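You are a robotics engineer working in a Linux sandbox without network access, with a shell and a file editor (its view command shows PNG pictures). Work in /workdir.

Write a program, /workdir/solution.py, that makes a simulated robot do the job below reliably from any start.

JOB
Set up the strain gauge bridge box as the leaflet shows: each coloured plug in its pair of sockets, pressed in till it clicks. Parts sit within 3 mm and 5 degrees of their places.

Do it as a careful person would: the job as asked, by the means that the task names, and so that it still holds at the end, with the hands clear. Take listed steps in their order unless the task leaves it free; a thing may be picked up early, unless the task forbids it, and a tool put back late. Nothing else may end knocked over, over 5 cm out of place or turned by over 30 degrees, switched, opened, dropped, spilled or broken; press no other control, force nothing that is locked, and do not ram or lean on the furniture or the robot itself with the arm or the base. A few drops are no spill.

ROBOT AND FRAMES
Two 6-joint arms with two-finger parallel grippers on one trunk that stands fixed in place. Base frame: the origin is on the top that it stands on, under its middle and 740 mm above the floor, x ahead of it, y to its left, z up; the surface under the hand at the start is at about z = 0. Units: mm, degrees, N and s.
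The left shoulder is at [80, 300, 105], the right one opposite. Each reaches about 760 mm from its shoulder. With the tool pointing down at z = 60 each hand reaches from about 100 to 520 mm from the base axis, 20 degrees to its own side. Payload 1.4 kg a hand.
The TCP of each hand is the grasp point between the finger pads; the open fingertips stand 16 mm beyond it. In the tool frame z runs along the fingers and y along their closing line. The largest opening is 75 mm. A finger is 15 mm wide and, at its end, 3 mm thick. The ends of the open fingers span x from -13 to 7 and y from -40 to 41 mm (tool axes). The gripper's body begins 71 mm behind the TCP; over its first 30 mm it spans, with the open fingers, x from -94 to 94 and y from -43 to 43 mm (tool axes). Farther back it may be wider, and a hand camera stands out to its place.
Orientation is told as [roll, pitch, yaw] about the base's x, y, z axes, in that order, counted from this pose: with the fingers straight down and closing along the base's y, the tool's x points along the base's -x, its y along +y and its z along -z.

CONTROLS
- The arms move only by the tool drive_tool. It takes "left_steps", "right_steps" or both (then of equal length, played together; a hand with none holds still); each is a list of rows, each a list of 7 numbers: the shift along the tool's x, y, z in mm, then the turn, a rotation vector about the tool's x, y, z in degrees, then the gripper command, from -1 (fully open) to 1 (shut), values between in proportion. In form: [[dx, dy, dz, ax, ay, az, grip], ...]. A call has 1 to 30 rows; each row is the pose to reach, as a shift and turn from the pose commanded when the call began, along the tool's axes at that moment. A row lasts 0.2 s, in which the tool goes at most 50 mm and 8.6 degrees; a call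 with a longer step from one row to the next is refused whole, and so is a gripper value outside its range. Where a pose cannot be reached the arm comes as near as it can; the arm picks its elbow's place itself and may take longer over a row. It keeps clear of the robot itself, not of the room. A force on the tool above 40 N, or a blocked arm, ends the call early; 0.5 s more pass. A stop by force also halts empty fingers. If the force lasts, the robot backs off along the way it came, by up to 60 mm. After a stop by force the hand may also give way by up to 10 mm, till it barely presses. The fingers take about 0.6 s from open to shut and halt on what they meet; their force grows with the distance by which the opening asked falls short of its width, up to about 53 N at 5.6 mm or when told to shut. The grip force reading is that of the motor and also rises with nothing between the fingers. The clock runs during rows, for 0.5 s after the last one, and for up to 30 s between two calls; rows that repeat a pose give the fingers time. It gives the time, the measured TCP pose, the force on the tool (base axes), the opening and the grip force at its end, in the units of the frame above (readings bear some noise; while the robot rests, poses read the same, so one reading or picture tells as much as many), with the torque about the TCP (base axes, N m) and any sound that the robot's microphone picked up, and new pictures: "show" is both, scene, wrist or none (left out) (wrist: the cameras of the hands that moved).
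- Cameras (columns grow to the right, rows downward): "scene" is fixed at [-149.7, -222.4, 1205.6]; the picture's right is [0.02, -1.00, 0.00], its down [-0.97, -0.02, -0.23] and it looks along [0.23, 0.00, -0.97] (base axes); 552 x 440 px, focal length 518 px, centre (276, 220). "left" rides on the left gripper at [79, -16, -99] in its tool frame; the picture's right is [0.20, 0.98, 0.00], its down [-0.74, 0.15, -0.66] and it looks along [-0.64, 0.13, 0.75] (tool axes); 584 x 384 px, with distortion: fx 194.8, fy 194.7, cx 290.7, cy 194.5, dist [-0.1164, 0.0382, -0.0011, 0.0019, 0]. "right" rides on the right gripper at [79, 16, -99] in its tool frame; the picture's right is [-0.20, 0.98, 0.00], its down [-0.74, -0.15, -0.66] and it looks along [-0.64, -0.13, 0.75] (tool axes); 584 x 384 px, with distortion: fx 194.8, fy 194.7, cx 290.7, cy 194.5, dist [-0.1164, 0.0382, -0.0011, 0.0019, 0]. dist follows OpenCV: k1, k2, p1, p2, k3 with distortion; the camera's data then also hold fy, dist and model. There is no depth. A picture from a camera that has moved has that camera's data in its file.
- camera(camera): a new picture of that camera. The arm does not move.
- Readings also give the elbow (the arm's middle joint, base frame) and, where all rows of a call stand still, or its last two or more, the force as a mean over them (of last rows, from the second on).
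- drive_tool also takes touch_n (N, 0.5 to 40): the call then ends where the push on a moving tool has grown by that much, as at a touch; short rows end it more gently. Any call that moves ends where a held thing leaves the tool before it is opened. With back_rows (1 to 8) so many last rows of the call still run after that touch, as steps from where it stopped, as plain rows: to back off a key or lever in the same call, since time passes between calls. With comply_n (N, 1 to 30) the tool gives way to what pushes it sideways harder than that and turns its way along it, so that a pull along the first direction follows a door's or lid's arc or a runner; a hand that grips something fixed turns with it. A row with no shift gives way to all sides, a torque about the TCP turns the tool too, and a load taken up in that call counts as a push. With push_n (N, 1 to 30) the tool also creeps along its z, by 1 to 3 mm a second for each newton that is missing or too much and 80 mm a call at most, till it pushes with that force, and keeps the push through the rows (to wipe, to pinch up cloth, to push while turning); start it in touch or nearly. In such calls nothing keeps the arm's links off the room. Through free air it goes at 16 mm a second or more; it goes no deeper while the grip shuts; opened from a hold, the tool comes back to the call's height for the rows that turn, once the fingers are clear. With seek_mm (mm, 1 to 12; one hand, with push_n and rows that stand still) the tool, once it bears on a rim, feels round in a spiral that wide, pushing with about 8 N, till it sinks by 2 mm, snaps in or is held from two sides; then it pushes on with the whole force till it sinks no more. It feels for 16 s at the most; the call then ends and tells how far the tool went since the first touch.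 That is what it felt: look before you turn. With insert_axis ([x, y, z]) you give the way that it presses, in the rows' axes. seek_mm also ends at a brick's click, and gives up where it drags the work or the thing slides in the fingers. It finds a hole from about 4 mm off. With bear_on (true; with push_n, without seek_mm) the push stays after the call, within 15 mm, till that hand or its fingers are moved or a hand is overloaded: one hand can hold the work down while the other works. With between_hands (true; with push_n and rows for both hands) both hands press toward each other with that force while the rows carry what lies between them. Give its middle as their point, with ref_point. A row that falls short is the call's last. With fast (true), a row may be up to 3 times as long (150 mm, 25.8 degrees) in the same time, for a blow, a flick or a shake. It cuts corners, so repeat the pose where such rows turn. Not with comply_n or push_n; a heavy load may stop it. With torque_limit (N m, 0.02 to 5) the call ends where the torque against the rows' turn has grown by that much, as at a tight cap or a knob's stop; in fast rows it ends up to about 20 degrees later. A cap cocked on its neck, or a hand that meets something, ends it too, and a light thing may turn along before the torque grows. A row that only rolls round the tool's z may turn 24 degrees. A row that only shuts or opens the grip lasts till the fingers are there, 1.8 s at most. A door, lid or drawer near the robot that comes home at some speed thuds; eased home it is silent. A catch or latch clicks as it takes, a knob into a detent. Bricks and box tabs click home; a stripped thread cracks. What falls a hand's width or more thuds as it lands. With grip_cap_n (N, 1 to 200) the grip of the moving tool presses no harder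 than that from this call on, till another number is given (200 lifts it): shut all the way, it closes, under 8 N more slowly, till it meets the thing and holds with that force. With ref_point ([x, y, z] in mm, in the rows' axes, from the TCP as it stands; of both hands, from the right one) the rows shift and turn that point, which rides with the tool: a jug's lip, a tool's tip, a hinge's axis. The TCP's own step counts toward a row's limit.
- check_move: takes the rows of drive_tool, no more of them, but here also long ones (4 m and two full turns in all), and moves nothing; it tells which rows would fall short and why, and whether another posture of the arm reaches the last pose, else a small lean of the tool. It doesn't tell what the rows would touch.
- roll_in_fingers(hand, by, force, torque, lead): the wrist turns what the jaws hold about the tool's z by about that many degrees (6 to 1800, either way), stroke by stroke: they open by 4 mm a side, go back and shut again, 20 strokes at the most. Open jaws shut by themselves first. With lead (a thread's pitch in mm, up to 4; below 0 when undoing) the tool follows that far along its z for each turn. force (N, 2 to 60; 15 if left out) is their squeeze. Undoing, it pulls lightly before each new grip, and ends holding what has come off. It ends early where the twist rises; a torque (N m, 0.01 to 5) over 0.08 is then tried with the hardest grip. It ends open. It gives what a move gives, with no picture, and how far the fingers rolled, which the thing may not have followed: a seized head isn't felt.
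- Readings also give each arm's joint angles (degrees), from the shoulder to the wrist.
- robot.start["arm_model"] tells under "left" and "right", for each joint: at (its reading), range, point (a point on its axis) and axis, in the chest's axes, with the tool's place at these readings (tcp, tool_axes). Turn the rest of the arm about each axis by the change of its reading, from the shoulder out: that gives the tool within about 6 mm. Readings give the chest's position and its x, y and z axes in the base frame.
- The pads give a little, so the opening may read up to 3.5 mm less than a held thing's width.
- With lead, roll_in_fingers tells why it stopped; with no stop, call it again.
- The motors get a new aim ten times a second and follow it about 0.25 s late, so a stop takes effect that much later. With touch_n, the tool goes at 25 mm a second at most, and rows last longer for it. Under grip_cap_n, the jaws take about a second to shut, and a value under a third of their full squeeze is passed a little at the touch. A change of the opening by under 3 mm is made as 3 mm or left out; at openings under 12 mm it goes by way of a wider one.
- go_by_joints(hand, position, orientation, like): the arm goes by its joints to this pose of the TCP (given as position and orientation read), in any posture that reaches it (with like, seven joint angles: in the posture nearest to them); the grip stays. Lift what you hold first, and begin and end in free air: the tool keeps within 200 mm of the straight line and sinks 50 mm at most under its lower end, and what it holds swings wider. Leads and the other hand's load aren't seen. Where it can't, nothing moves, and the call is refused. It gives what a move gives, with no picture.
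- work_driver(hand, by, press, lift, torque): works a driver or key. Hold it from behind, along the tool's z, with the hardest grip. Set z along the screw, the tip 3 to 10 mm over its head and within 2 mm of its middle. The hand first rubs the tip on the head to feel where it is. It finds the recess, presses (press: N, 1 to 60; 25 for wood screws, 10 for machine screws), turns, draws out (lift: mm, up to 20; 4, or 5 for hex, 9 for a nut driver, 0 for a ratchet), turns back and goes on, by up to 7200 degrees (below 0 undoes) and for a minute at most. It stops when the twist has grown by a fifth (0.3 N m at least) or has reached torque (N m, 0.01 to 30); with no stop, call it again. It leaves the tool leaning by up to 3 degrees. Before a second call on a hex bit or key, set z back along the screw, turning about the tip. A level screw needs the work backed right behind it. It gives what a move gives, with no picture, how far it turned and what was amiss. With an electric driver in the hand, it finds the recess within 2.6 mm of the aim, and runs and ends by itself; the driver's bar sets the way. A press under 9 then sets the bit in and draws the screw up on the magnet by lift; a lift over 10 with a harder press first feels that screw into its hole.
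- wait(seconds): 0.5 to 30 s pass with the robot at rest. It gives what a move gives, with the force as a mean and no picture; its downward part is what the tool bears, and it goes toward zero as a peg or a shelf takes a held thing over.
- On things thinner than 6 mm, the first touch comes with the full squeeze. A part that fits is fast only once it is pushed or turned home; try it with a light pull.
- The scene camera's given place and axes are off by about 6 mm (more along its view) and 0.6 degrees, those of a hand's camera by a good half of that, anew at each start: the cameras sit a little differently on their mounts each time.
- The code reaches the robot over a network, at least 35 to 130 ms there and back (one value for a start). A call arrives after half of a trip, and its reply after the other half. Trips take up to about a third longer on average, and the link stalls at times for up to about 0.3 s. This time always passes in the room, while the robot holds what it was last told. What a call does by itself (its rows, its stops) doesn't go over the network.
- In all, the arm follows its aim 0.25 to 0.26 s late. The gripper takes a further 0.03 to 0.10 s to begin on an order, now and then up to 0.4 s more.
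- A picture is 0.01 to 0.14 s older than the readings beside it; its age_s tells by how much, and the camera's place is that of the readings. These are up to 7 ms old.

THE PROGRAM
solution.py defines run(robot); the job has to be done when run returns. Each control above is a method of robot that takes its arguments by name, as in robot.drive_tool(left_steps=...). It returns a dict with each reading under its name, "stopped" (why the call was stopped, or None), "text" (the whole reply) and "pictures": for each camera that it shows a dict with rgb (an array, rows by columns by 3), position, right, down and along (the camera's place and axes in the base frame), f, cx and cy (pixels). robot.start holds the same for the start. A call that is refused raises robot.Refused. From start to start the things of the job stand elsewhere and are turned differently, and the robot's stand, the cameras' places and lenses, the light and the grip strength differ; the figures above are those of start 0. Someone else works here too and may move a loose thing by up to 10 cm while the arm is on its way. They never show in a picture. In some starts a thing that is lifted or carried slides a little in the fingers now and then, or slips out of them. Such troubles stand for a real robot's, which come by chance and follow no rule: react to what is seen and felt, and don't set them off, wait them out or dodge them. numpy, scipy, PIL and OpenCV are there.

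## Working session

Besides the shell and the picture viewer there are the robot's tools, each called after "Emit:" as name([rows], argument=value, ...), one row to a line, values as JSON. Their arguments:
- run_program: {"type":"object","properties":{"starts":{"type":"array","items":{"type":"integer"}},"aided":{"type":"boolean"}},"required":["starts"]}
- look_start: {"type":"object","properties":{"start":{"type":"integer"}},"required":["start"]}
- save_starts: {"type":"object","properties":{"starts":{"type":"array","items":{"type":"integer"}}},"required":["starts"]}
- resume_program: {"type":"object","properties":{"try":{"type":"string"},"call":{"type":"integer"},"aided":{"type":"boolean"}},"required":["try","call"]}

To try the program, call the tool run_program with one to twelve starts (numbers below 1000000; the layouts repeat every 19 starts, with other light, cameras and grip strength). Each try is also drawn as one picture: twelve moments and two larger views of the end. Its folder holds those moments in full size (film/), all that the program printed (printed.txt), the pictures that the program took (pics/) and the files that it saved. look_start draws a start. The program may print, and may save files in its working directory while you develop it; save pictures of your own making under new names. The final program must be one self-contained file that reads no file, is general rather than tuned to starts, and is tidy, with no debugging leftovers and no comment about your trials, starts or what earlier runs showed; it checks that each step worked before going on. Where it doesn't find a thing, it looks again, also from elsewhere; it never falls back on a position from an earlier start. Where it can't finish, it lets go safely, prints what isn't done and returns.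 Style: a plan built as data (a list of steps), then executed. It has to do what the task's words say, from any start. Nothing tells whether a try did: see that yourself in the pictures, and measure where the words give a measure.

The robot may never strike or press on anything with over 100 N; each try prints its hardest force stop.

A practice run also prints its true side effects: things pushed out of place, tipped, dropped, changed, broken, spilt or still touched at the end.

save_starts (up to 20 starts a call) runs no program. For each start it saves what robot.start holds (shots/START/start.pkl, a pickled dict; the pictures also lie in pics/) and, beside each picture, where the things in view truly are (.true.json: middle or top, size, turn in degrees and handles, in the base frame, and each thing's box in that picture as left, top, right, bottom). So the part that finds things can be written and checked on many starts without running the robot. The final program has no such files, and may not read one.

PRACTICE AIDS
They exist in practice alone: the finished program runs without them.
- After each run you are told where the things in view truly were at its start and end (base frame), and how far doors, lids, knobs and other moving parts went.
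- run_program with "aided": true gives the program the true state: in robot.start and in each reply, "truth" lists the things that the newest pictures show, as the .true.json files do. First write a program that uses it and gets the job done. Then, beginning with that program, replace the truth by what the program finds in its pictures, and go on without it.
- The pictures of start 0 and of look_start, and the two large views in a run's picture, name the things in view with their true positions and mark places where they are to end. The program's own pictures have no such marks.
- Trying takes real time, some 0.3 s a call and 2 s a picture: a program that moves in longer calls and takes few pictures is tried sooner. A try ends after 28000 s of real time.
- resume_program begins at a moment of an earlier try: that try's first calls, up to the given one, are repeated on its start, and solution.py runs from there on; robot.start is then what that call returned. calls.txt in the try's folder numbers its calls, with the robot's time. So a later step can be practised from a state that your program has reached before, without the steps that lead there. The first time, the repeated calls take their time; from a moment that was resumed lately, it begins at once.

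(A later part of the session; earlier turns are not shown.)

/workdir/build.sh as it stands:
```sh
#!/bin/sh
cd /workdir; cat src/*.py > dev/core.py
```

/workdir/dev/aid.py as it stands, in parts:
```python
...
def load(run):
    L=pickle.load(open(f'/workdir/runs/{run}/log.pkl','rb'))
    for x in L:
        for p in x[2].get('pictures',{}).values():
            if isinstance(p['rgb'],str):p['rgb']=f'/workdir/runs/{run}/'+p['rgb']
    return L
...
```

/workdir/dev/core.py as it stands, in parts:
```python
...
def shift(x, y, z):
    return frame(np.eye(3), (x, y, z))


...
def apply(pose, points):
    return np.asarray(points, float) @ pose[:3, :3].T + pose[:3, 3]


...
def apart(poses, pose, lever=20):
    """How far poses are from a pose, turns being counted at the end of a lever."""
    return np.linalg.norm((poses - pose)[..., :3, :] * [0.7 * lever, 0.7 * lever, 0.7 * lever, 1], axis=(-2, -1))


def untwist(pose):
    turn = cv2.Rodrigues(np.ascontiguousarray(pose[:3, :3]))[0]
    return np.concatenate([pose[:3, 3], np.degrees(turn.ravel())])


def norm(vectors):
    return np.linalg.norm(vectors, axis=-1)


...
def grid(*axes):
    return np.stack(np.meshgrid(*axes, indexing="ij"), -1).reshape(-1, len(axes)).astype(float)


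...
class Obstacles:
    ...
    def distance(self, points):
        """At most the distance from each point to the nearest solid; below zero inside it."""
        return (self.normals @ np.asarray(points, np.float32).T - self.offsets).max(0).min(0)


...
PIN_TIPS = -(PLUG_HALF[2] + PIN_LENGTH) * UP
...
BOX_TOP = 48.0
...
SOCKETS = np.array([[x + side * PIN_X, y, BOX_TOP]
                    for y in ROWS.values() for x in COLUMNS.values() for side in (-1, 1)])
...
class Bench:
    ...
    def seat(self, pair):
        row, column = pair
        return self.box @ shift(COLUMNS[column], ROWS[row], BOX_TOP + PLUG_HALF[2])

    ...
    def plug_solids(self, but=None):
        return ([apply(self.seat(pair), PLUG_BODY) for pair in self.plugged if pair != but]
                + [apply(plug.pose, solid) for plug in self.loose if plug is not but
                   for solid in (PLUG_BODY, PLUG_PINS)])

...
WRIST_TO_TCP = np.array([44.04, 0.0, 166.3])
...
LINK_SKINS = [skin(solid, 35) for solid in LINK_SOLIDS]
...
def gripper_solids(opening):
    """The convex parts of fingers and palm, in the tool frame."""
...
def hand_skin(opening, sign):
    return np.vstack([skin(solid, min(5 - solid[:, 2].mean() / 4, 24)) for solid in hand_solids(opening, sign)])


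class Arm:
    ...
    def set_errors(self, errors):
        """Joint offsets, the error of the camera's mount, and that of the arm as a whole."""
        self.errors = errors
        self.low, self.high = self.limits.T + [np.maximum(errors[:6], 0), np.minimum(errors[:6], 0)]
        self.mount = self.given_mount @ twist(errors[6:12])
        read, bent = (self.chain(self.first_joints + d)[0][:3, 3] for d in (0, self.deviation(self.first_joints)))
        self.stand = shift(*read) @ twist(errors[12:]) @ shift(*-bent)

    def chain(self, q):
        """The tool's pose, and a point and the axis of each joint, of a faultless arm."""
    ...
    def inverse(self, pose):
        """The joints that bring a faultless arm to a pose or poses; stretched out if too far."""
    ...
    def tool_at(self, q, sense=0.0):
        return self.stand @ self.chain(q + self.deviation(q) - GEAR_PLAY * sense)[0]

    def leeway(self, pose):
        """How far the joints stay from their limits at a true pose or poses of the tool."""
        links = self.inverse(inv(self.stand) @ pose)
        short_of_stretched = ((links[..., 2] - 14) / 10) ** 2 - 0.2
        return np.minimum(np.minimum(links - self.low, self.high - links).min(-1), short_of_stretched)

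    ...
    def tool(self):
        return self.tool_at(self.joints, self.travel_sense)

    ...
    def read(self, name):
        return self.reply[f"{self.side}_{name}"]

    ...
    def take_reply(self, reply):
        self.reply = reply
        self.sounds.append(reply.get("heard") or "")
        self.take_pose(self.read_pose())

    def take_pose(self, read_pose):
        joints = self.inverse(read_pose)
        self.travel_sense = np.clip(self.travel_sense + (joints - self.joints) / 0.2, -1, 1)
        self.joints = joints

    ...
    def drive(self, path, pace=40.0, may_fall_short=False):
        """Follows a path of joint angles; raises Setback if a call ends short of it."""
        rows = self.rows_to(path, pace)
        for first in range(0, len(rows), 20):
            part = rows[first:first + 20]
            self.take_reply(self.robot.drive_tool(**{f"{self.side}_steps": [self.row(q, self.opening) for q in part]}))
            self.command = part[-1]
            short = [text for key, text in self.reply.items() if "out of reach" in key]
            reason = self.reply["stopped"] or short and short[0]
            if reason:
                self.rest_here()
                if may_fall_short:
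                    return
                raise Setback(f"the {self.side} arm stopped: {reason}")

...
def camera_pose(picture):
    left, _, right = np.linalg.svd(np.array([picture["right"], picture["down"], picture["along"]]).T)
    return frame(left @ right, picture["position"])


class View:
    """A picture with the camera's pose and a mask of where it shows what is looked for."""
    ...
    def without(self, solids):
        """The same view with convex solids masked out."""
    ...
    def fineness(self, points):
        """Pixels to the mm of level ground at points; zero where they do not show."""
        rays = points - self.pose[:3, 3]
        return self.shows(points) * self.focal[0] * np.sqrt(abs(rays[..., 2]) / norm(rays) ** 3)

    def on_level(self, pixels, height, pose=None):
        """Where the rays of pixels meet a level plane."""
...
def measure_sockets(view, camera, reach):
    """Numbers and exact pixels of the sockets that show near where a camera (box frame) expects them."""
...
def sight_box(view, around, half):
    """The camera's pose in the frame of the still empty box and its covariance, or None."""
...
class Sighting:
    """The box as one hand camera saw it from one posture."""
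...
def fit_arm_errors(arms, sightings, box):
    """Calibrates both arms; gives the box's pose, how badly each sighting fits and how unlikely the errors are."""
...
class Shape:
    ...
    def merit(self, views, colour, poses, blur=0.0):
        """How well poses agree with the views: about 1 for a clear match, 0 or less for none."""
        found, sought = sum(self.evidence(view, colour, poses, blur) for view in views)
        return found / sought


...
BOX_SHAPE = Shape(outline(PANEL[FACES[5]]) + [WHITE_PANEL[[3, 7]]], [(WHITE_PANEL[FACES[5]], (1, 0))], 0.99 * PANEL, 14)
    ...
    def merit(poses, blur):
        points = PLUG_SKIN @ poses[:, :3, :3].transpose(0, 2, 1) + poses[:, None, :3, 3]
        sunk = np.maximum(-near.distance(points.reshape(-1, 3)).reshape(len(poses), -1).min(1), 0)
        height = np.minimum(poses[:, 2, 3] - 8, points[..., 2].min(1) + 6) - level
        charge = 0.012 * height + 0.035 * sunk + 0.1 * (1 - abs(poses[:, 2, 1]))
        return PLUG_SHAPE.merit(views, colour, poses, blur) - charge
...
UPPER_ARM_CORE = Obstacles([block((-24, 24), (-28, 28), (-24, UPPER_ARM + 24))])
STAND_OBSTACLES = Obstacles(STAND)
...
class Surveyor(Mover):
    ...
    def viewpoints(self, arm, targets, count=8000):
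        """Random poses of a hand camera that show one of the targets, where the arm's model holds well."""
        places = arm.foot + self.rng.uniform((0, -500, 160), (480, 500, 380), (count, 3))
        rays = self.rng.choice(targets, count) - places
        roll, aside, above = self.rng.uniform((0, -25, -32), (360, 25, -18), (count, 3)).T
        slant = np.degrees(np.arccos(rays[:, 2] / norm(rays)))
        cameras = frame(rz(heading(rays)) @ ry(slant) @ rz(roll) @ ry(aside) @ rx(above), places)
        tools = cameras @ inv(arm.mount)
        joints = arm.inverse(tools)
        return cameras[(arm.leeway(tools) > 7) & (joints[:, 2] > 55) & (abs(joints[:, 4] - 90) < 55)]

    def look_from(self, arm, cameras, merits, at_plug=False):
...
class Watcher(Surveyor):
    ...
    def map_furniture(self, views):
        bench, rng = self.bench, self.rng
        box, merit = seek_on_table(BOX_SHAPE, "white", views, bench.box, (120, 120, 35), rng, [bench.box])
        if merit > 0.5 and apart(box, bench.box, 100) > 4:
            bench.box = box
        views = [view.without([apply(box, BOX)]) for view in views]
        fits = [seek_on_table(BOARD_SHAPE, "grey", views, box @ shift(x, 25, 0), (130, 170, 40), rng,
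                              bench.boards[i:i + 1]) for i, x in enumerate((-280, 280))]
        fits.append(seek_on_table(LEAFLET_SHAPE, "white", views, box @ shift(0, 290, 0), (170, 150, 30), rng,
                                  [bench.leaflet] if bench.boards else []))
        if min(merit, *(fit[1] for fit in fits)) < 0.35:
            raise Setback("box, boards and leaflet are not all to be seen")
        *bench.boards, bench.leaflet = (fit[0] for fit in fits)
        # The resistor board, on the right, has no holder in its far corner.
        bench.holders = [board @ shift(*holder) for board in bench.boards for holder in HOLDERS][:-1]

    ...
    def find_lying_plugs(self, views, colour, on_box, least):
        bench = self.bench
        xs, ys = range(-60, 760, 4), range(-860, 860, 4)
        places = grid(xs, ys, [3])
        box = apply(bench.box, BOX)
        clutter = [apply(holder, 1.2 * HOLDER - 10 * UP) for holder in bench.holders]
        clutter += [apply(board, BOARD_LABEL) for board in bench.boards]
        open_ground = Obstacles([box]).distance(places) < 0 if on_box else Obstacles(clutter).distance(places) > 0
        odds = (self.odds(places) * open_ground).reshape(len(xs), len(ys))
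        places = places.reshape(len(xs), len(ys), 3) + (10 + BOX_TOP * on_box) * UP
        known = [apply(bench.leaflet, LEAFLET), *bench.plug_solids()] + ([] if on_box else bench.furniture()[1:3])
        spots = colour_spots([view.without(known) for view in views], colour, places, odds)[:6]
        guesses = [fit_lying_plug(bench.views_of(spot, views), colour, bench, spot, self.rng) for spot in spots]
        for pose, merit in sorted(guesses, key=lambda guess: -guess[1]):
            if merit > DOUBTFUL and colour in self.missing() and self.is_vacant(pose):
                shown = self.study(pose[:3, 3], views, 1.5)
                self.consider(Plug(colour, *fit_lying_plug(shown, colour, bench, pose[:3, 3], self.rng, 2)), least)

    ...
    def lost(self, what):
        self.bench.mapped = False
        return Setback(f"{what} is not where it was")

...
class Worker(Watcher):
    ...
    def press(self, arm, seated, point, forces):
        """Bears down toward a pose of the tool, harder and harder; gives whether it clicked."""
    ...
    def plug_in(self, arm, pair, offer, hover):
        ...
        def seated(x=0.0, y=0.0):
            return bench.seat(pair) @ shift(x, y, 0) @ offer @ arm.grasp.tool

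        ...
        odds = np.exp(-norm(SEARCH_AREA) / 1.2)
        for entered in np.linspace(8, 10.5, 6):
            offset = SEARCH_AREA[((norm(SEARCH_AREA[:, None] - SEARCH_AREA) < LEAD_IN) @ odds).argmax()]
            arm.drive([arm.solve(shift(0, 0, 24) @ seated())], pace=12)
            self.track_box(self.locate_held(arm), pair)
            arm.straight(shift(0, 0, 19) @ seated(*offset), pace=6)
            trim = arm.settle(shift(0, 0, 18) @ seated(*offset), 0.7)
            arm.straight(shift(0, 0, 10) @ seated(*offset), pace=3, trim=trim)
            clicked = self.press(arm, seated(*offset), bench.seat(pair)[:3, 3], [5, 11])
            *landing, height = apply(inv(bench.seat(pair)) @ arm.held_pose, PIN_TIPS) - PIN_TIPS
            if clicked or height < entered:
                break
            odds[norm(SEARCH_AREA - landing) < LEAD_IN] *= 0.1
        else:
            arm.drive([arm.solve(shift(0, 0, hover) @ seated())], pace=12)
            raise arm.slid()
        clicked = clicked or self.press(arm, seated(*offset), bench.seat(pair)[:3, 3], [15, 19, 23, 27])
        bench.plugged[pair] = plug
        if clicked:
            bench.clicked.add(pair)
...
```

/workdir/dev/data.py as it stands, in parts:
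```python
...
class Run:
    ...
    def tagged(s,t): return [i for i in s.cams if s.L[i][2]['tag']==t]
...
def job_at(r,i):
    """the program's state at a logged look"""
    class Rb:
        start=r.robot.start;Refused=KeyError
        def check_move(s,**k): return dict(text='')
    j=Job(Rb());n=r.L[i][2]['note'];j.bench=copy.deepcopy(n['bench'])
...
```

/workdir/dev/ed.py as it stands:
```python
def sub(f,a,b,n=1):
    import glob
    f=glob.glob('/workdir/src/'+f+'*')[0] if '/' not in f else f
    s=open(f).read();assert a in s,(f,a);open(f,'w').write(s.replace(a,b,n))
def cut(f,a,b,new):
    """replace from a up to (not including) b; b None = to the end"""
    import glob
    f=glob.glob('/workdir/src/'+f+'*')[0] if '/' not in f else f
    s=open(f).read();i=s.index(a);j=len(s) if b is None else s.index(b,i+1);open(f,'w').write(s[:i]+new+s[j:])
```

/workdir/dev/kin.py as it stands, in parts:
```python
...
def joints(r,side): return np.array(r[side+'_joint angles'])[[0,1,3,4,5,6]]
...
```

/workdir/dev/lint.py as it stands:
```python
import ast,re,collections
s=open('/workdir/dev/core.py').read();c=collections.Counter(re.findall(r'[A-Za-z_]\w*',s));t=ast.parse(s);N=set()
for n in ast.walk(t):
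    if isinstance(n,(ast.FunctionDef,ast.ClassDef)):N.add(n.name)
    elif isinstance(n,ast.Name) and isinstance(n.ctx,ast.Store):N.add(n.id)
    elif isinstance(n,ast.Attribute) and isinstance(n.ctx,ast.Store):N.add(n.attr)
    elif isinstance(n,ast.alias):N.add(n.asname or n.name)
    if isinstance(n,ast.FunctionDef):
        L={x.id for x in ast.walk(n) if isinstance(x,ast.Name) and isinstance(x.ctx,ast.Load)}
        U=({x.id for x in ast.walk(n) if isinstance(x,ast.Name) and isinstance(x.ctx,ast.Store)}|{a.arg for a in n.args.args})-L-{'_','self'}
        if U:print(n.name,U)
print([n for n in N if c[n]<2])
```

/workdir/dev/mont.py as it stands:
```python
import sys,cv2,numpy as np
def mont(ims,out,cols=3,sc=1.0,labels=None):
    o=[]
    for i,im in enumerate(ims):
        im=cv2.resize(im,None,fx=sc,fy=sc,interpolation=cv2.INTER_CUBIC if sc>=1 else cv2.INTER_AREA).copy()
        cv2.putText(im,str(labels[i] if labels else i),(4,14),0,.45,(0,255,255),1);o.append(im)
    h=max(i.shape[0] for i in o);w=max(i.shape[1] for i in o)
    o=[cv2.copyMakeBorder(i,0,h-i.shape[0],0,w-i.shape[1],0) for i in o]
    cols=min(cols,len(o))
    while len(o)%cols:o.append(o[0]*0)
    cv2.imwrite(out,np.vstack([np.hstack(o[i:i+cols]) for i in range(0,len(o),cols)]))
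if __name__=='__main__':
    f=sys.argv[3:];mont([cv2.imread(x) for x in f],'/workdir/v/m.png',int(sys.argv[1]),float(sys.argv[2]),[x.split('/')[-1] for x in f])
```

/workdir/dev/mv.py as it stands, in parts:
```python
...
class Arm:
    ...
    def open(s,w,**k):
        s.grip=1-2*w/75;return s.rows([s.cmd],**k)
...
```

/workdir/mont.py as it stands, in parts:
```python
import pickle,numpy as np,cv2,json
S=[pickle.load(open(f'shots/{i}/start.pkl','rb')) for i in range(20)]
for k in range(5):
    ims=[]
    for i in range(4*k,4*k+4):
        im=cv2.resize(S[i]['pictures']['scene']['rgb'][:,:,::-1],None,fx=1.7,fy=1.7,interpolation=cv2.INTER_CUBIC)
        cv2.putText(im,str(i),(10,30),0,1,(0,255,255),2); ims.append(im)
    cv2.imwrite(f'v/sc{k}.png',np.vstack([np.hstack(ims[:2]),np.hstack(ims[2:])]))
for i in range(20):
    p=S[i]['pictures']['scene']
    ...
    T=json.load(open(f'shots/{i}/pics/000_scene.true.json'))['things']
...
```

View /workdir/v/m.png

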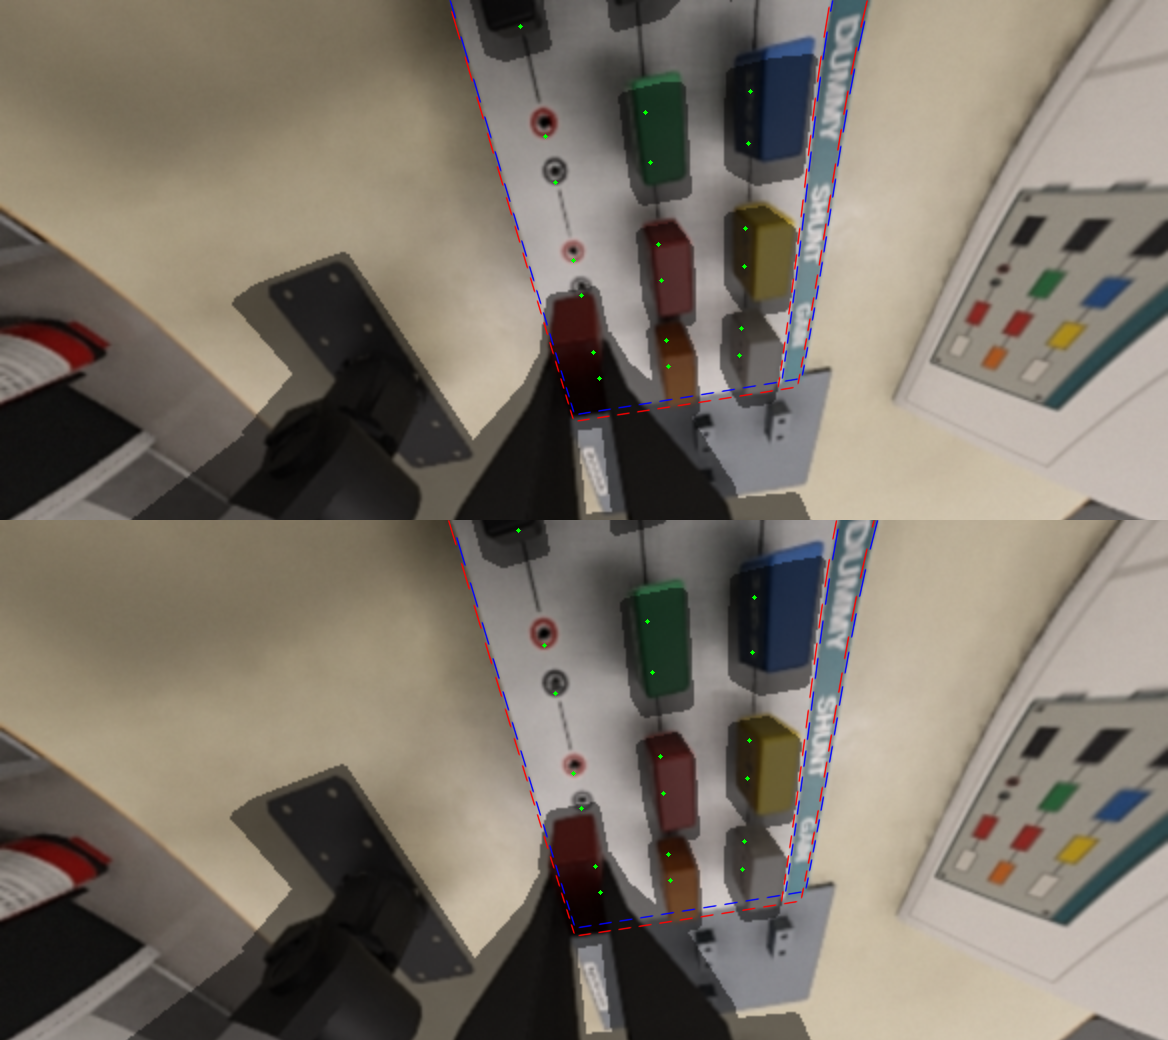

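```bash
cd /workdir && for f in runs/02[4-9]_start*/trace.txt; do awk -v f=$(basename $(dirname $f)) '/\] survey$/{s=1;n++} s&&/seek white/{if(n>1)printf "%s %s %s | ", f,$1,substr($0,index($0,"white")+6);s=0}' $f; done; echo; echo first; for f in runs/02[4-9]_start*/trace.txt; do awk '/\] survey$/{s=1;n++} s&&/seek white/{if(n==1)printf "%s | ", substr($0,index($0,"white")+6);s=0}' $f; done
```

```text
024_start40 [132 1.03 [ 0.2 -0.8  0.6] | 024_start43 [340 1.17 [-0.5  0.   0. ] | 024_start46 [270 1.19 [-2.1  0.5  0.4] | 024_start46 [449 1.08 [-1.  -0.5  0.6] | 025_start49 [280 1.02 [0.6 0.8 0.1] | 025_start50 [582 0.74 [ 0.6  0.3 -0.3] | 025_start50 [666 0.78 [ 0.4 -0.  -0.3] | 025_start51 [122 1.21 [ 0.4  0.4 -0.4] | 025_start53 [161 1.03 [0.3 0.7 0.2] | 025_start55 [152 1.26 [ 1.7 -0.3 -0.1] | 025_start56 [436 1.08 [ 0.7  0.2 -0.1] | 025_start56 [502 1.21 [ 0.1 -0.4  0.3] | 026_start57 [175 1.15 [-0.9 -0.3  0.3] | 026_start57 [419 1.06 [ 0.3 -0.2  0.5] | 026_start57 [567 1.12 [ 0.2 -0.3  0.4] | 026_start57 [631 1.37 [ 0.4 -0.3  0.3] | 026_start57 [700 1.23 [ 0.7 -0.7  0.3] | 026_start57 [754 1.20 [ 0.6 -0.4  0.4] | 026_start57 [829 1.15 [ 1.2 -0.8  0.2] | 026_start57 [897 1.18 [-0.3 -0.8  0.3] | 026_start57 [1039 0.92 [ 0.6 -0.5  0.6] | 026_start57 [1243 1.01 [1.6 0.  0.3] | 026_start58 [420 0.82 [-1.3 -0.   0.6] | 026_start58 [561 1.03 [0.1 0.3 0.7] | 026_start58 [709 0.94 [0.  0.4 0.4] | 026_start58 [739 0.98 [0.5 0.8 0.7] | 026_start58 [781 0.76 [-1.1  0.1  0.7] | 026_start60 [354 1.12 [-0.2  0.1 -0.1] | 026_start60 [664 1.08 [1.2 0.1 0. ] | 026_start60 [740 1.02 [ 0.1  0.1 -0.1] | 026_start60 [813 0.91 [0.3 0.7 0.1] | 026_start60 [873 0.98 [1.2 0.2 0. ] | 026_start60 [959 0.97 [0.1 0.1 0.1] | 026_start60 [1012 1.12 [-1.2  0.2 -0.2] | 026_start60 [1080 0.85 [0.6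 0.1 0.1] | 026_start60 [1167 1.07 [ 0.3  0.4 -0.2] | 026_start60 [1257 1.05 [-0.4  0.3 -0.1] | 026_start60 [1494 1.03 [ 0.5  0.3 -0.1] | 026_start60 [1530 0.79 [1.  0.3 0.1] | 026_start60 [1566 0.98 [-1.2  0.4  0. ] | 026_start60 [1600 0.93 [-0.4  0.2 -0.1] | 026_start60 [1633 1.01 [-0.2 -0.2  0.3] | 026_start60 [1671 1.03 [-0.1  0.2 -0.1] | 026_start60 [1704 1.02 [-0.4  0.4 -0.1] | 026_start60 [1736 0.97 [ 1.6  0.3 -0.1] | 026_start60 [1766 0.94 [ 0.8  0.4 -0.1] | 026_start60 [1802 0.82 [ 0.2  0.2 -0.1] | 026_start61 [179 1.00 [-0.3  0.6  0.5] | 026_start61 [503 1.01 [ 0.7  1.5 -0.1] | 026_start61 [578 0.95 [-1.   0.2  0.1] | 026_start61 [647 1.00 [-0.   0.6  0.1] | 026_start61 [694 1.01 [-1.4  0.7  0.4] | 026_start61 [772 1.01 [-0.4  0.  -0.2] | 026_start61 [862 0.87 [-4.3  0.3  0.2] | 026_start69 [186 1.23 [-0.2 -0.2  0.1] | 026_start69 [469 1.14 [ 0.5 -0.1 -0.1] | 026_start69 [671 1.16 [-0.1  0.1 -0. ] | 026_start69 [831 1.09 [ 1.3 -0.3 -0.1] | 026_start70 [325 1.16 [ 0.3  0.3 -0.1] | 026_start70 [537 0.92 [ 0.9  0.2 -0.2] | 026_start70 [853 0.91 [ 1.6  1.  -0.4] | 027_start60 [163 1.03 [ 0.5  0.4 -0. ] | 027_start60 [285 1.15 [ 2.2 -0.   0.4] | 027_start60 [545 1.16 [ 0.4 -0.2 -0.1] | 027_start60 [850 1.03 [ 0.5 -0.1  0.5] | 027_start60 [1005 0.83 [0.8 0.2 0.1] | 027_start60 [1100 0.87 [ 0.9  0.7 -0. ] | 027_start61 [162 1.22 [0.3 0.3 0.2] | 027_start61 [327 1.10 [1.7 1.3 0.3] | 027_start61 [552 0.87 [-0.7 -0.2 -0.1] | 027_start61 [610 0.91 [0.3 1.4 0. ] | 027_start61 [760 0.91 [-0.6  0.8  0.3] | 027_start61 [1103 0.62 [-0.   1.8  0.7] | 027_start65 [197 1.23 [-1.2  0.   0.3] | 027_start65 [383 0.98 [-1.1  0.6  0.2] | 027_start65 [529 1.08 [0.4 0.2 0.4] | 027_start65 [702 0.79 [0.2 0.  0.3] | 027_start65 [823 1.01 [-0.8  0.3  0.2] | 027_start65 [935 0.81 [0.3 0.3 0.2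] | 027_start65 [1105 0.85 [-0.1  0.5  0.4] | 027_start66 [188 0.98 [-0.2 -1.3  0.1] | 027_start66 [313 0.93 [-0.7  0.9  0. ] | 027_start66 [564 0.96 [-1.8  0.9 -0.1] | 027_start66 [714 0.83 [-2.7 -0.  -0.2] | 027_start66 [1085 0.89 [0.1 0.4 0.1] | 027_start66 [1149 0.73 [1.4 0.6 0.3] | 027_start66 [1214 0.65 [-1.   0.1  0.3] | 029_start100 [194 1.10 [-0.4  0.2  0.2] | 029_start103 [237 0.99 [-0.2  0.3  0. ] | 029_start109 [335 0.99 [-0.  -0.6  0.7] | 029_start109 [596 0.88 [ 4.9 -0.7 -0. ] | 029_start109 [661 0.92 [1.7 0.1 0.2] | 
first
1.24 [-0.  -0.2  0.3] | 1.41 [0.3 0.1 0. ] | 1.13 [ 0.5 -0.4  0.5] | 1.22 [-1. -0.  0.] | 1.25 [1.9 1.  0.1] | 0.99 [-0.9  0.4  0.3] | 1.35 [ 0.9 -0.1 -0. ] | 1.19 [2.6 0.9 0.2] | 1.27 [0.5 1.1 0. ] | 1.14 [ 0.4  0.2 -0.2] | 1.19 [ 0.2  0.4 -0.2] | 1.23 [ 2.4  0.5 -0.3] | 1.29 [-0.2  0.4  0.3] | 1.27 [0.2 0.5 0.3] | 1.18 [2.9 0.  0.5] | 1.34 [-0.1 -0.7  0.2] | 1.38 [ 1.  -0.2  0.5] | 1.38 [0.2 0.9 0.5] | 1.41 [-0.2  0.1 -0. ] | 1.16 [ 0.5 -0.6  0.7] | 1.31 [ 1.8  0.7 -0.4] | 1.36 [ 0.2  0.5 -0.1] | 1.34 [ 0.6  0.2 -0.1] | 1.05 [ 2.2 -0.6 -0.1] | 1.18 [0.3 0.4 0.1] | 1.28 [-0.2  0.1 -0. ] | 0.99 [-0.8  1.4  0.2] | 1.27 [-0.3  0.2  0.3] | 1.12 [-0.2  0.1  0.1] | 1.21 [-0.1  0.2 -0.1] | 1.06 [ 0.6 -0.1  0.3] | 
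```

```bash
cd /workdir && cat > /tmp/e.py <<'EOF'
from ed import *
sub('j_','''        if merit > 0.5 and apart(box, bench.box, 100) > 4:
''','''        here = BOX_SHAPE.merit(views, "white", bench.box[None])[0]
        if merit > max(0.5, here + 0.1) and apart(box, bench.box, 100) > 4:
''')
sub('j_','''        bench = self.bench
        view, camera = view.without(bench.plug_solids()), inv(bench.box) @ view.pose
        numbers, pixels = measure_sockets(view, camera, 6)
        due = view.fineness(apply(bench.box, SOCKETS[:, None] + grid((-7, 7), (-7, 7), [0]))).min(1) > 0.6
        if due[numbers].sum() < 0.7 * due.sum() - 1:
            raise self.lost("the box")
        near = norm(apply(bench.box, SOCKETS[numbers]) - bench.seat(pair)[:3, 3]) < 85
        if near.any():
            misses = view.on_level(pixels[near], BOX_TOP, camera) - SOCKETS[numbers[near]]
            bench.box = bench.box @ shift(*np.median(misses, 0).clip(-4, 4))
''','''        bench, view = self.bench, view.without(self.bench.plug_solids())
        for most in (4, 2):
            camera = inv(bench.box) @ view.pose
            numbers, pixels = measure_sockets(view, camera, 6)
            near = norm(apply(bench.box, SOCKETS[numbers]) - bench.seat(pair)[:3, 3]) < 85
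            if near.any():
                misses = view.on_level(pixels[near], BOX_TOP, camera) - SOCKETS[numbers[near]]
                bench.box = bench.box @ shift(*np.median(misses, 0).clip(-most, most))
        due = view.fineness(apply(bench.box, SOCKETS[:, None] + grid((-7, 7), (-7, 7), [0]))).min(1) > 0.6
        if due[numbers].sum() < 0.7 * due.sum() - 1:
            raise self.lost("the box")
''')
sub('k_','''            clicked = self.press(arm, seated(*offset), bench.seat(pair)[:3, 3], [5, 11])
            *landing, height = apply(inv(bench.seat(pair)) @ arm.held_pose, PIN_TIPS) - PIN_TIPS
            if clicked or height < entered:
''','''            landing = apply(inv(bench.seat(pair)) @ arm.held_pose, PIN_TIPS)[:2]
            clicked = self.press(arm, seated(*offset), bench.seat(pair)[:3, 3], [5, 11])
            if clicked or (arm.held_pose - bench.seat(pair))[2, 3] < entered:
''')
EOF
PYTHONPATH=dev python3 /tmp/e.py; cat > dev/recal.py <<'EOF'
from data import *
import json
from PIL import Image
ref=Run('029_start106');F=sorted(glob.glob('runs/028_start106/pics/*.json'),key=lambda f:int(f.split('/')[-1].split('_')[0]))[3:]
def P(f):
    d=json.load(open(f));d['rgb']=np.array(Image.open(f[:-4]+'png').convert('RGB'));return d
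j=job_at(ref,ref.tagged('survey')[0]);good={a.side:copy.copy(a) for a in j.arms};box=j.bench.box
A={a.side:a for a in j.arms};S=[]
for a in j.arms:a.set_errors(np.zeros(18))
for f in F[1:24]:
    a=A[f.split('_')[-1][:-5]];p=P(f);a.take_pose(camera_pose(p)@inv(a.given_mount))
    v=View(p,a.tool@a.mount,a.table_colour).without([apply(a.tool,s) for s in gripper_solids(15)])
    s=sight_box(v,box,(260,210));g=good[a.side]
    print(f[-14:],a.joints.round(),s and untwist(inv(box@s[0])@g.tool_at(a.joints,a.travel_sense)@g.mount).round(1))
    if s and sum(x.arm is a for x in S)<9:S.append(Sighting(a,a.joints,a.travel_sense,*s))
b,m,su=fit_arm_errors(j.arms,S,box);print(m.round(1),su,untwist(inv(box)@b))
for a in j.arms:print(a.errors.round(1),'\n',good[a.side].errors.round(1))
pickle.dump(({a.side:a.errors for a in j.arms},b),open('/tmp/cal106.pkl','wb'))
EOF
./py dev/recal.py | cut -c1-160
```

```text
013_right.json [ 62. -52. 132.  78. 115. -91.] [1.6 6.2 1.1 0.4 0.2 0.1]
017_right.json [-48. -68. 147.  58.  51.  61.] [-1.   5.5  1.  -1.6 -0.7  1.2]
020_right.json [  4. -62. 133.  71.  95. 106.] [-5.5 -1.6 -7.1  1.8  0.4 -1.6]
022_right.json [-34. -13. 121.  78.  35. -12.] [ 0.2 -0.3 -0.5 -0.1 -0.1  0. ]
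025_right.json [ 46.   7.  98.  81. 120. -47.] [ 0.3 -0.3 -0.2 -0.2 -0.  -0. ]
029_right.json [-37. -17. 117.  75.  75.  92.] [-0.3  0.9 -0.1  0.1  0.2  0.1]
031_right.json [  4. -42. 136.  48.  73.  23.] [-0.2 -0.5 -0.6 -0.2  0.2 -0.1]
034_right.json [ 42. -20. 123.  77. 129.  35.] [ 0.2  0.3 -0.4 -0.   0.1 -0. ]
036_right.json [  21.   -8.  110.   75.   83. -111.] [-0.4  1.2  0.8  0.1  0.  -0.2]
/043_left.json [  78.   25.   78.   47.   95. -107.] [-0.3 -0.1 -0.1  0.1  0.  -0. ]
/047_left.json [50. 39. 58. 70. 55. 97.] None
/050_left.json [ 64.  11. 106.   7.  95. 104.] [ 0.3  0.1 -0.4 -0.1 -0.1 -0. ]
/052_left.json [70. 35. 61. 40. 97. 56.] [ 0.1  0.1  0.2  0.1 -0.   0. ]
/055_left.json [ 63.  22.  75.  46.  90. 109.] [-0.1 -0.  -0.1 -0.  -0.   0. ]
/059_left.json [  63.   33.   68.   38.   64. -104.] [ 0.3  0.4 -0.1 -0.1 -0.1  0.1]
/063_left.json [54. 24. 91. 10. 62. 74.] [-0.3  0.2 -0.1  0.   0.  -0. ]
/067_left.json [  78.   18.   98.   12.   91. -108.] [ 0.4 -0.1 -0.   0.1 -0.  -0. ]
/071_left.json [46. 31. 74. 39. 57. 89.] [-0.1 -0.1  0.1 -0.   0.1  0. ]
/073_left.json [66. 31. 59. 73. 84. 96.] None
/075_left.json [58. 40. 61. 29. 61. 39.] [-0.1 -0.1 -0.1  0.  -0.  -0.1]
082_right.json [104. -29. 137.  81. 136. -36.] None
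084_right.json [ 16.   3. 100.  81.  80. -20.] [-0.1 -0.1  0.6 -0.2  0.1  0. ]
087_right.json [-11.   1. 101.  80.  77.  39.] [-0.4 -0.3 -0.2 -0.2  0.2  0.1]
[ 8.7 27.6 32.7  5.5  3.8  4.6  2.8  5.3  2.5  1.2  1.4  1.2  0.3  1.5  0.6  0.7  0.9  1. ] 3.125914740639683 [-0.36 -0.7   0.    0.    0.   -0.08]
[-0.  -0.4 -0.8 -2.9  0.  -2.4  4.5 -3.1 -1.9 -0.1  0.1 -0.   0.  -0.2  1.  -0.1 -0.5 -0.1] 
 [-0.   0.1 -0.9 -3.2 -0.3 -2.6  3.9 -2.7 -2.6 -0.2  0.1 -0.   0.  -0.6 -0.8 -0.1 -0.8 -0.2]
[ 0.  -0.  -0.6 -0.9  0.2 -2.5  3.4  2.9 -0.5 -0.1  0.2  0.2 -0.   0.2 -0.2  0.1 -0.7 -0. ] 
 [-0.   0.  -0.5 -1.   0.2 -2.5  3.5  2.3  0.  -0.1  0.2  0.2 -0.   0.6  0.2  0.1 -0.7  0.1]
```

```bash
cd /workdir && cat > dev/radius.py <<'EOF'
from data import *
import os
out=[]
names=sorted(os.path.basename(os.path.dirname(f)) for f in glob.glob('runs/02[3-9]_start*/log.pkl'))[int(sys.argv[1])::2]
for n in names:
    r=Run(n)
    try:j=job_at(r,r.tagged('survey')[0])
    except Exception as e:continue
    A={a.side:a for a in j.arms};box=j.bench.box;first=r.tagged('pick')[0]
    for i in [i for i in r.cams if i<first]:
        x=r.L[i][2];d=x['view'];a=A[d['side']];q=d['joints'];w=a.chain(q)[1][4];rad=norm((w-a.foot)[:2]);tr=norm((a.chain(q)[0][:3,3]-a.foot)[:2])
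        if x['tag']!='cal' and rad>130:out.append((n,i,x['tag'],rad,tr,q,None));continue
        v=r.view(i);v.pose=a.tool_at(q)@a.mount;s=sight_box(v,box,(150,100))
        out.append((n,i,x['tag'],rad,tr,q,s and untwist(inv(box@s[0])@v.pose)))
pickle.dump(out,open(f'/tmp/rad{sys.argv[1]}.pkl','wb'))
EOF
./build.sh; (./py dev/radius.py 0 & sleep 2; ./py dev/radius.py 1; wait) 2>&1 | tail -5; python3 - <<'EOF'
import pickle,numpy as np
O=pickle.load(open('/tmp/rad0.pkl','rb'))+pickle.load(open('/tmp/rad1.pkl','rb'))
n=np.linalg.norm
for lo,hi in zip([0,40,60,80,100,130,160,200,300,400],[40,60,80,100,130,160,200,300,400,700]):
    A=[o for o in O if lo<=o[3]<hi];E=np.array([o[6] for o in A if o[6] is not None])
    print(lo,hi,{t:sum(o[2]==t for o in A) for t in('find','cal','survey','study')},len(E),len(E) and np.percentile(n(E[:,:3],axis=1),[50,90,100]).round(1),len(E) and np.percentile(n(E[:,3:],axis=1),[50,90,100]).round(2))
for o in O:
    if o[6] is not None and n(o[6][:3])>2:print(o[:3],round(o[3]),round(o[4]),o[5].round(),o[6].round(1))
EOF
```

```text
0 40 {'find': 0, 'cal': 3, 'survey': 1, 'study': 0} 3 [1.4 2.4 2.7] [0.25 0.27 0.27]
40 60 {'find': 0, 'cal': 7, 'survey': 0, 'study': 0} 6 [1.2 2.4 3.3] [0.35 0.63 0.88]
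60 80 {'find': 0, 'cal': 20, 'survey': 1, 'study': 2} 20 [1.1 1.9 6.2] [0.31 0.41 0.52]
80 100 {'find': 0, 'cal': 19, 'survey': 2, 'study': 1} 18 [0.9 1.5 1.7] [0.28 0.38 0.41]
100 130 {'find': 2, 'cal': 34, 'survey': 12, 'study': 10} 34 [0.7 1.1 1.5] [0.21 0.36 0.55]
130 160 {'find': 30, 'cal': 28, 'survey': 15, 'study': 10} 27 [0.7 1.  1.1] [0.24 0.32 0.37]
160 200 {'find': 4, 'cal': 52, 'survey': 29, 'study': 25} 51 [0.7 1.2 1.5] [0.23 0.31 0.5 ]
200 300 {'find': 10, 'cal': 116, 'survey': 115, 'study': 63} 111 [0.6 1.2 1.8] [0.21 0.34 0.4 ]
300 400 {'find': 6, 'cal': 167, 'survey': 93, 'study': 132} 160 [1.  1.5 2.1] [0.18 0.3  0.37]
400 700 {'find': 0, 'cal': 212, 'survey': 35, 'study': 113} 206 [1.1 1.6 2.3] [0.16 0.25 0.32]
('024_start40', 51, 'cal') 387 415 [ 36.  28.  79.  80.  43. 103.] [-1.4  1.5 -0.1  0.1  0.1 -0.1]
('024_start46', 15, 'cal') 74 197 [-27. -64. 151.  50.  53.  81.] [ 1.2  1.4  1.1  0.1 -0.3  0.2]
('024_start46', 39, 'cal') 417 502 [  78.   28.   59.   66.  105. -103.] [ 0.2  1.8  0.9  0.3 -0.1  0.1]
('025_start53', 15, 'cal') 25 158 [-48. -69. 138.  75.  46.  66.] [-0.3  2.6  0.6  0.1 -0.1  0.2]
('025_start53', 29, 'cal') 59 175 [ 31. -58. 130.  69.  98. 106.] [-1.  -2.6  1.7 -0.7 -0.3 -0.4]
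('026_start69', 52, 'cal') 445 539 [ 58.  32.  64.  54. 116. 101.] [-0.6  1.   1.7 -0.2  0.2 -0.1]
('026_start69', 58, 'cal') 443 486 [42. 37. 60. 72. 65. 97.] [-1.4  1.7  0.4  0.   0.1 -0.1]
('029_start109', 41, 'cal') 392 538 [ 60.  16. 108.  -4.  93.  88.] [ 1.3 -1.3 -1.  -0.1 -0.3  0.2]
('024_start47', 56, 'cal') 369 417 [ 41.  19.  88.  66.  50. 106.] [-1.6  1.2 -0.2  0.1  0.2 -0. ]
('025_start50', 60, 'cal') 407 537 [ 61.  18.  96.  13.  91. -79.] [-0.4  1.2  1.9 -0.1 -0.2  0.1]
('029_start106', 11, 'cal') 73 165 [ 63. -51. 132.  78. 115. -91.] [ 1.   6.1  0.8  0.4  0.4 -0. ]
```

```bash
cd /workdir && grep -h "\] fit " runs/02[1-9]_start*/trace.txt | awk '{print $4"/"$5}' | sort -n | tr '\n' ' '; cat > /tmp/e.py <<'EOF'
from ed import *
sub('j_','''        joints = arm.inverse(tools)
        return cameras[(arm.leeway(tools) > 7) & (joints[:, 2] > 55) & (abs(joints[:, 4] - 90) < 55)]
''','''        joints, wrists = arm.inverse(tools), (tools @ shift(*-WRIST_TO_TCP))[:, :2, 3]
        return cameras[(arm.leeway(tools) > 7) & (joints[:, 2] > 55) & (abs(joints[:, 4] - 90) < 55)
                       & (norm(wrists - arm.foot[:2]) > 115)]
''')
EOF
PYTHONPATH=dev python3 /tmp/e.py; echo; for r in 103 104; do grep -n -B6 "robot's body" runs/029_start$r/trace.txt | grep -v seek | cut -c1-170; done
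```

```text
2.2/2.9 2.5/2.7 2.6/2.3 2.6/3.3 2.7/4.3 2.9/3.0 2.9/3.1 2.9/3.5 3.1/2.5 3.1/2.6 3.2/2.9 3.2/3.3 3.2/3.5 3.4/2.7 3.4/2.8 3.4/3.4 3.4/3.5 3.4/3.6 3.5/3.4 3.5/4.2 3.5/4.7 3.6/2.6 3.6/3.2 3.6/3.4 3.7/3.2 3.7/3.8 3.8/3.3 3.9/3.0 3.9/3.1 3.9/3.4 4.1/2.9 4.2/3.2 4.3/3.5 4.4/3.6 4.5/4.3 4.8/3.6 5.2/3.8 6.5/3.6 8.0/3.1 133.9/8.3 
107-[256 483s]   wide 0.56 err [-0.9 -0.8 -0.7] tilt -1 yaw 1
108-[261 490s]   opening 33.4
109-[263 491s]   refit held 0.55 [-0.2 -0.   0.9 -0.3 -0.2 -0.1] err [ 0.7 -0.4  0.3] tilt 1 yaw 1
110-[270 491s] lay_down right [ 119. -122.   10.]
111-[274 503s]   refit held 0.70 [-0.1  0.5  0.3 -0.2 -0.  -0.1] err [0.5 0.5 1.2] tilt 1 yaw 0
113:[276 506s] PRINT plug white into gain 1: the right arm stopped: row 4 (row 4: the arm would meet the robot's body; short by 9.0 mm and 0.0 degrees)
76-[241 412s]   press [5, 11] False [ 1.5 -0.6  5.3]
77-[244 416s] heard snap
78-[244 416s]   press [15, 19, 23, 27] True [ 2.4 -2.1 -2.9]
79-[252 420s] take_up white right 34.0 1.2 50.0 [ 165. -310.    8.]
81-[254 427s]   refit pick 0.99 [ 0.6 -0.  -0.2 -0.6  0.4 -0. ] err [-0.4 -0.1  0.1] tilt 0 yaw -0
82:[256 429s] PRINT plug white into gain 1: the right arm stopped: row 3 (row 3: the arm would meet the robot's body; short by 8.0 mm and 0.0 degrees)
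--
251-[639 878s]   press [5, 11] False [ 1.2 -0.1  5.3]
252-[642 881s] heard snap
253-[642 881s]   press [15, 19, 23, 27] True [ 1.3 -1.6 -2.9]
254-[650 885s] take_up white right 34.0 1.2 50.0 [ 166. -310.    8.]
256-[652 891s]   refit pick 0.95 [-0.3 -0.   0.3 -0.1 -0.5  0.1] err [-0.2 -0.1 -0.2] tilt 0 yaw -1
257:[654 893s] PRINT plug white into gain 3: the right arm stopped: row 1 (row 1: the arm would meet the robot's body; short by 7.0 mm and 0.0 degrees)
```

```bash
cd /workdir && cat > dev/body.py <<'EOF'
from data import *
for n,i0 in(('029_start104',256),('029_start104',654),('029_start103',276)):
    r=Run(n);c=max(i for i in r.cams if i<i0);j=job_at(r,c);a=j.arms[0];print(n)
    for i in range(i0-12,i0+1):
        k,kw,x=r.L[i]
        if k=='check_move':print(' ',i,x['text'][:150].replace('\n',' '))
        elif k=='drive_tool' and 'right_steps' in kw:
            a.take_reply(x);read=a.chain(a.joints)[0];H=hand_skin(round(a.read('opening')),a.sign);hand=apply(read,H)
            u=UPPER_ARM_CORE.distance(apply(inv(a.links(read)[0]),hand));s=STAND_OBSTACLES.distance(hand)
            links=np.vstack([apply(p,q) for p,q in zip(a.links(read)[1:],LINK_SKINS[1:])])
            print(' ',i,len(kw['right_steps']),read[:3,3].round(),a.joints.round(),'upper',u.min().round(),H[u.argmin()].round(),'stand',s.min().round(),H[s.argmin()].round(),hand[s.argmin()].round(),'links',STAND_OBSTACLES.distance(links).min().round())
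EOF
./py dev/body.py | cut -c1-220
```

```text
029_start104
  244 2 [ 315. -183.   77.] [ 16.   2. 114.  66.  90. 103.] upper 167.0 [-100.  -46.  -90.] stand 172.0 [  8. -46. -56.] [ 270. -176.  134.] links 180.0
  245 6 [ 318. -180.   80.] [ 16.   2. 113.  66.  90. 103.] upper 169.0 [-100.  -46.  -90.] stand 174.0 [  8. -46. -56.] [ 272. -175.  136.] links 181.0
  246 1 [ 317. -182.   78.] [ 16.   2. 113.  66.  90. 103.] upper 169.0 [-100.  -46.  -90.] stand 173.0 [  8. -46. -56.] [ 271. -176.  135.] links 180.0
  247 5 [ 317. -183.  124.] [ 16.   1. 104.  77.  90. 102.] upper 169.0 [-100.  -46.  -56.] stand 174.0 [  8. -46. -56.] [ 272. -177.  181.] links 182.0
  248 right hand would fall short: row 1 (row 1: the arm would meet the robot's body; short by 9.0 mm and 1.0 degrees; no clear posture reaches the last pos
  249 right hand would fall short: row 1 (row 1: the arm would meet the robot's body; short by 18.0 mm and 1.0 degrees; no clear posture reaches the last po
  250 every row is in reach
  251 every row is in reach
  252 every row is in reach
  253 12 [ 163. -328.   69.] [-47. -14. 137.  75.  79.  34.] upper 15.0 [  8. -33.  -5.] stand 21.0 [  2. -46. -33.] [ 119. -343.  101.] links 98.0
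  255 3 [ 162. -321.   52.] [-46. -14. 141.  70.  78.  35.] upper 10.0 [ 10. -43. -26.] stand 18.0 [ 12. -47. -41.] [ 116. -330.   95.] links 81.0
029_start104
  642 2 [ 231. -181.   79.] [ 25. -15. 128.  70.  92. 111.] upper 91.0 [-100.  -46.  -56.] stand 89.0 [  8. -46. -56.] [ 187. -173.  136.] links 133.0
  643 5 [ 233. -179.   81.] [ 25. -15. 127.  70.  92. 112.] upper 93.0 [-100.  -46.  -56.] stand 90.0 [  8. -46. -56.] [ 188. -171.  138.] links 136.0
  644 1 [ 233. -179.   81.] [ 25. -15. 127.  70.  92. 112.] upper 92.0 [-100.  -46.  -56.] stand 89.0 [  8. -46. -56.] [ 187. -171.  138.] links 136.0
  645 5 [ 233. -178.  129.] [ 25. -15. 116.  81.  92. 111.] upper 107.0 [-100.  -46.  -56.] stand 101.0 [ 13. -35. -48.] [ 199. -165.  178.] links 172.0
  646 every row is in reach
  647 right hand would fall short: row 1 (row 1: the arm would meet the robot's body; short by 18.0 mm and 2.0 degrees; no clear posture reaches the last po
  648 every row is in reach
  649 every row is in reach
  650 every row is in reach
  651 10 [ 165. -306.   74.] [-41. -19. 138.  76.  77.  40.] upper 7.0 [ 10. -43. -26.] stand 24.0 [ -7. -46. -33.] [ 122. -329.  103.] links 96.0
  653 3 [ 164. -306.   73.] [-41. -19. 139.  76.  77.  39.] upper 7.0 [ 10. -43. -26.] stand 23.0 [ -7. -46. -33.] [ 121. -329.  102.] links 95.0
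029_start103
  264 right hand would fall short: row 1 (row 1: the arm would meet the robot's body; short by 145.0 mm and 58.0 degrees; no clear posture reaches the last 
  265 every row is in reach
  266 every row is in reach
  267 every row is in reach
  268 right hand would fall short: row 1 (row 1: the arm would meet the robot's body; short by 146.0 mm and 60.0 degrees; another posture of the arm reaches
  269 right hand would fall short: row 1 (row 1: the arm would meet the robot's body; short by 145.0 mm and 60.0 degrees; another posture of the arm reaches
  270 right hand would fall short: row 1 (row 1: the arm would meet the robot's body; short by 144.0 mm and 60.0 degrees; another posture of the arm reaches
  271 20 [ 246. -224.  153.] [ 27. -28. 120.  64.  94.  -7.] upper 56.0 [105.  34. -89.] stand 103.0 [ 12.  39. -41.] [ 201. -202.  181.] links 174.0
  272 20 [ 130. -121.  107.] [ 99. -39. 142.  63. 109. -97.] upper 47.0 [-100.   46.  -56.] stand 57.0 [-100.   46.  -73.] [  28. -203.  129.] links 56.0
  273 4 [ 132. -126.   72.] [ 99. -26. 142.  63. 110. -97.] upper 46.0 [-100.   46.  -56.] stand 47.0 [-17.  23.   1.] [ 123. -153.   67.] links 37.0
  275 5 [ 131. -126.   42.] [ 99. -23. 148.  54. 110. -97.] upper 42.0 [-78.  46. -56.] stand 35.0 [-36.  34. -26.] [  99. -170.   55.] links 36.0
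```

```bash
cd /workdir && ./build.sh && python3 dev/lint.py; awk 'length>120' dev/core.py | head -3; ./py dev/mem.py 2>&1 | tail -4 | cut -c1-200; cp dev/core.py solution.py; rm -rf /tmp/src_030; cp -r src /tmp/src_030
```

```text
['run']
survey s 32 rss 292 []
[('orange', [310.8, 129.1, 38.0], np.float64(0.73)), ('black', [306.2, 56.7, 38.1], np.float64(0.84)), ('blue', [312.8, -364.8, 38.1], np.float64(1.1)), ('red', [313.4, -437.2, 38.0], np.float64(1.27)
transient MB, held MB {'viewpoints': (35, 77), 'resolution': (51, 77), 'seek_on_table': (66, 29), 'refit_plug': (11, 41), 'colour_spots': (23, 79), 'fit_lying_plug': (55, 79), 'find_rings': (86, 0)}
max rss 307
```

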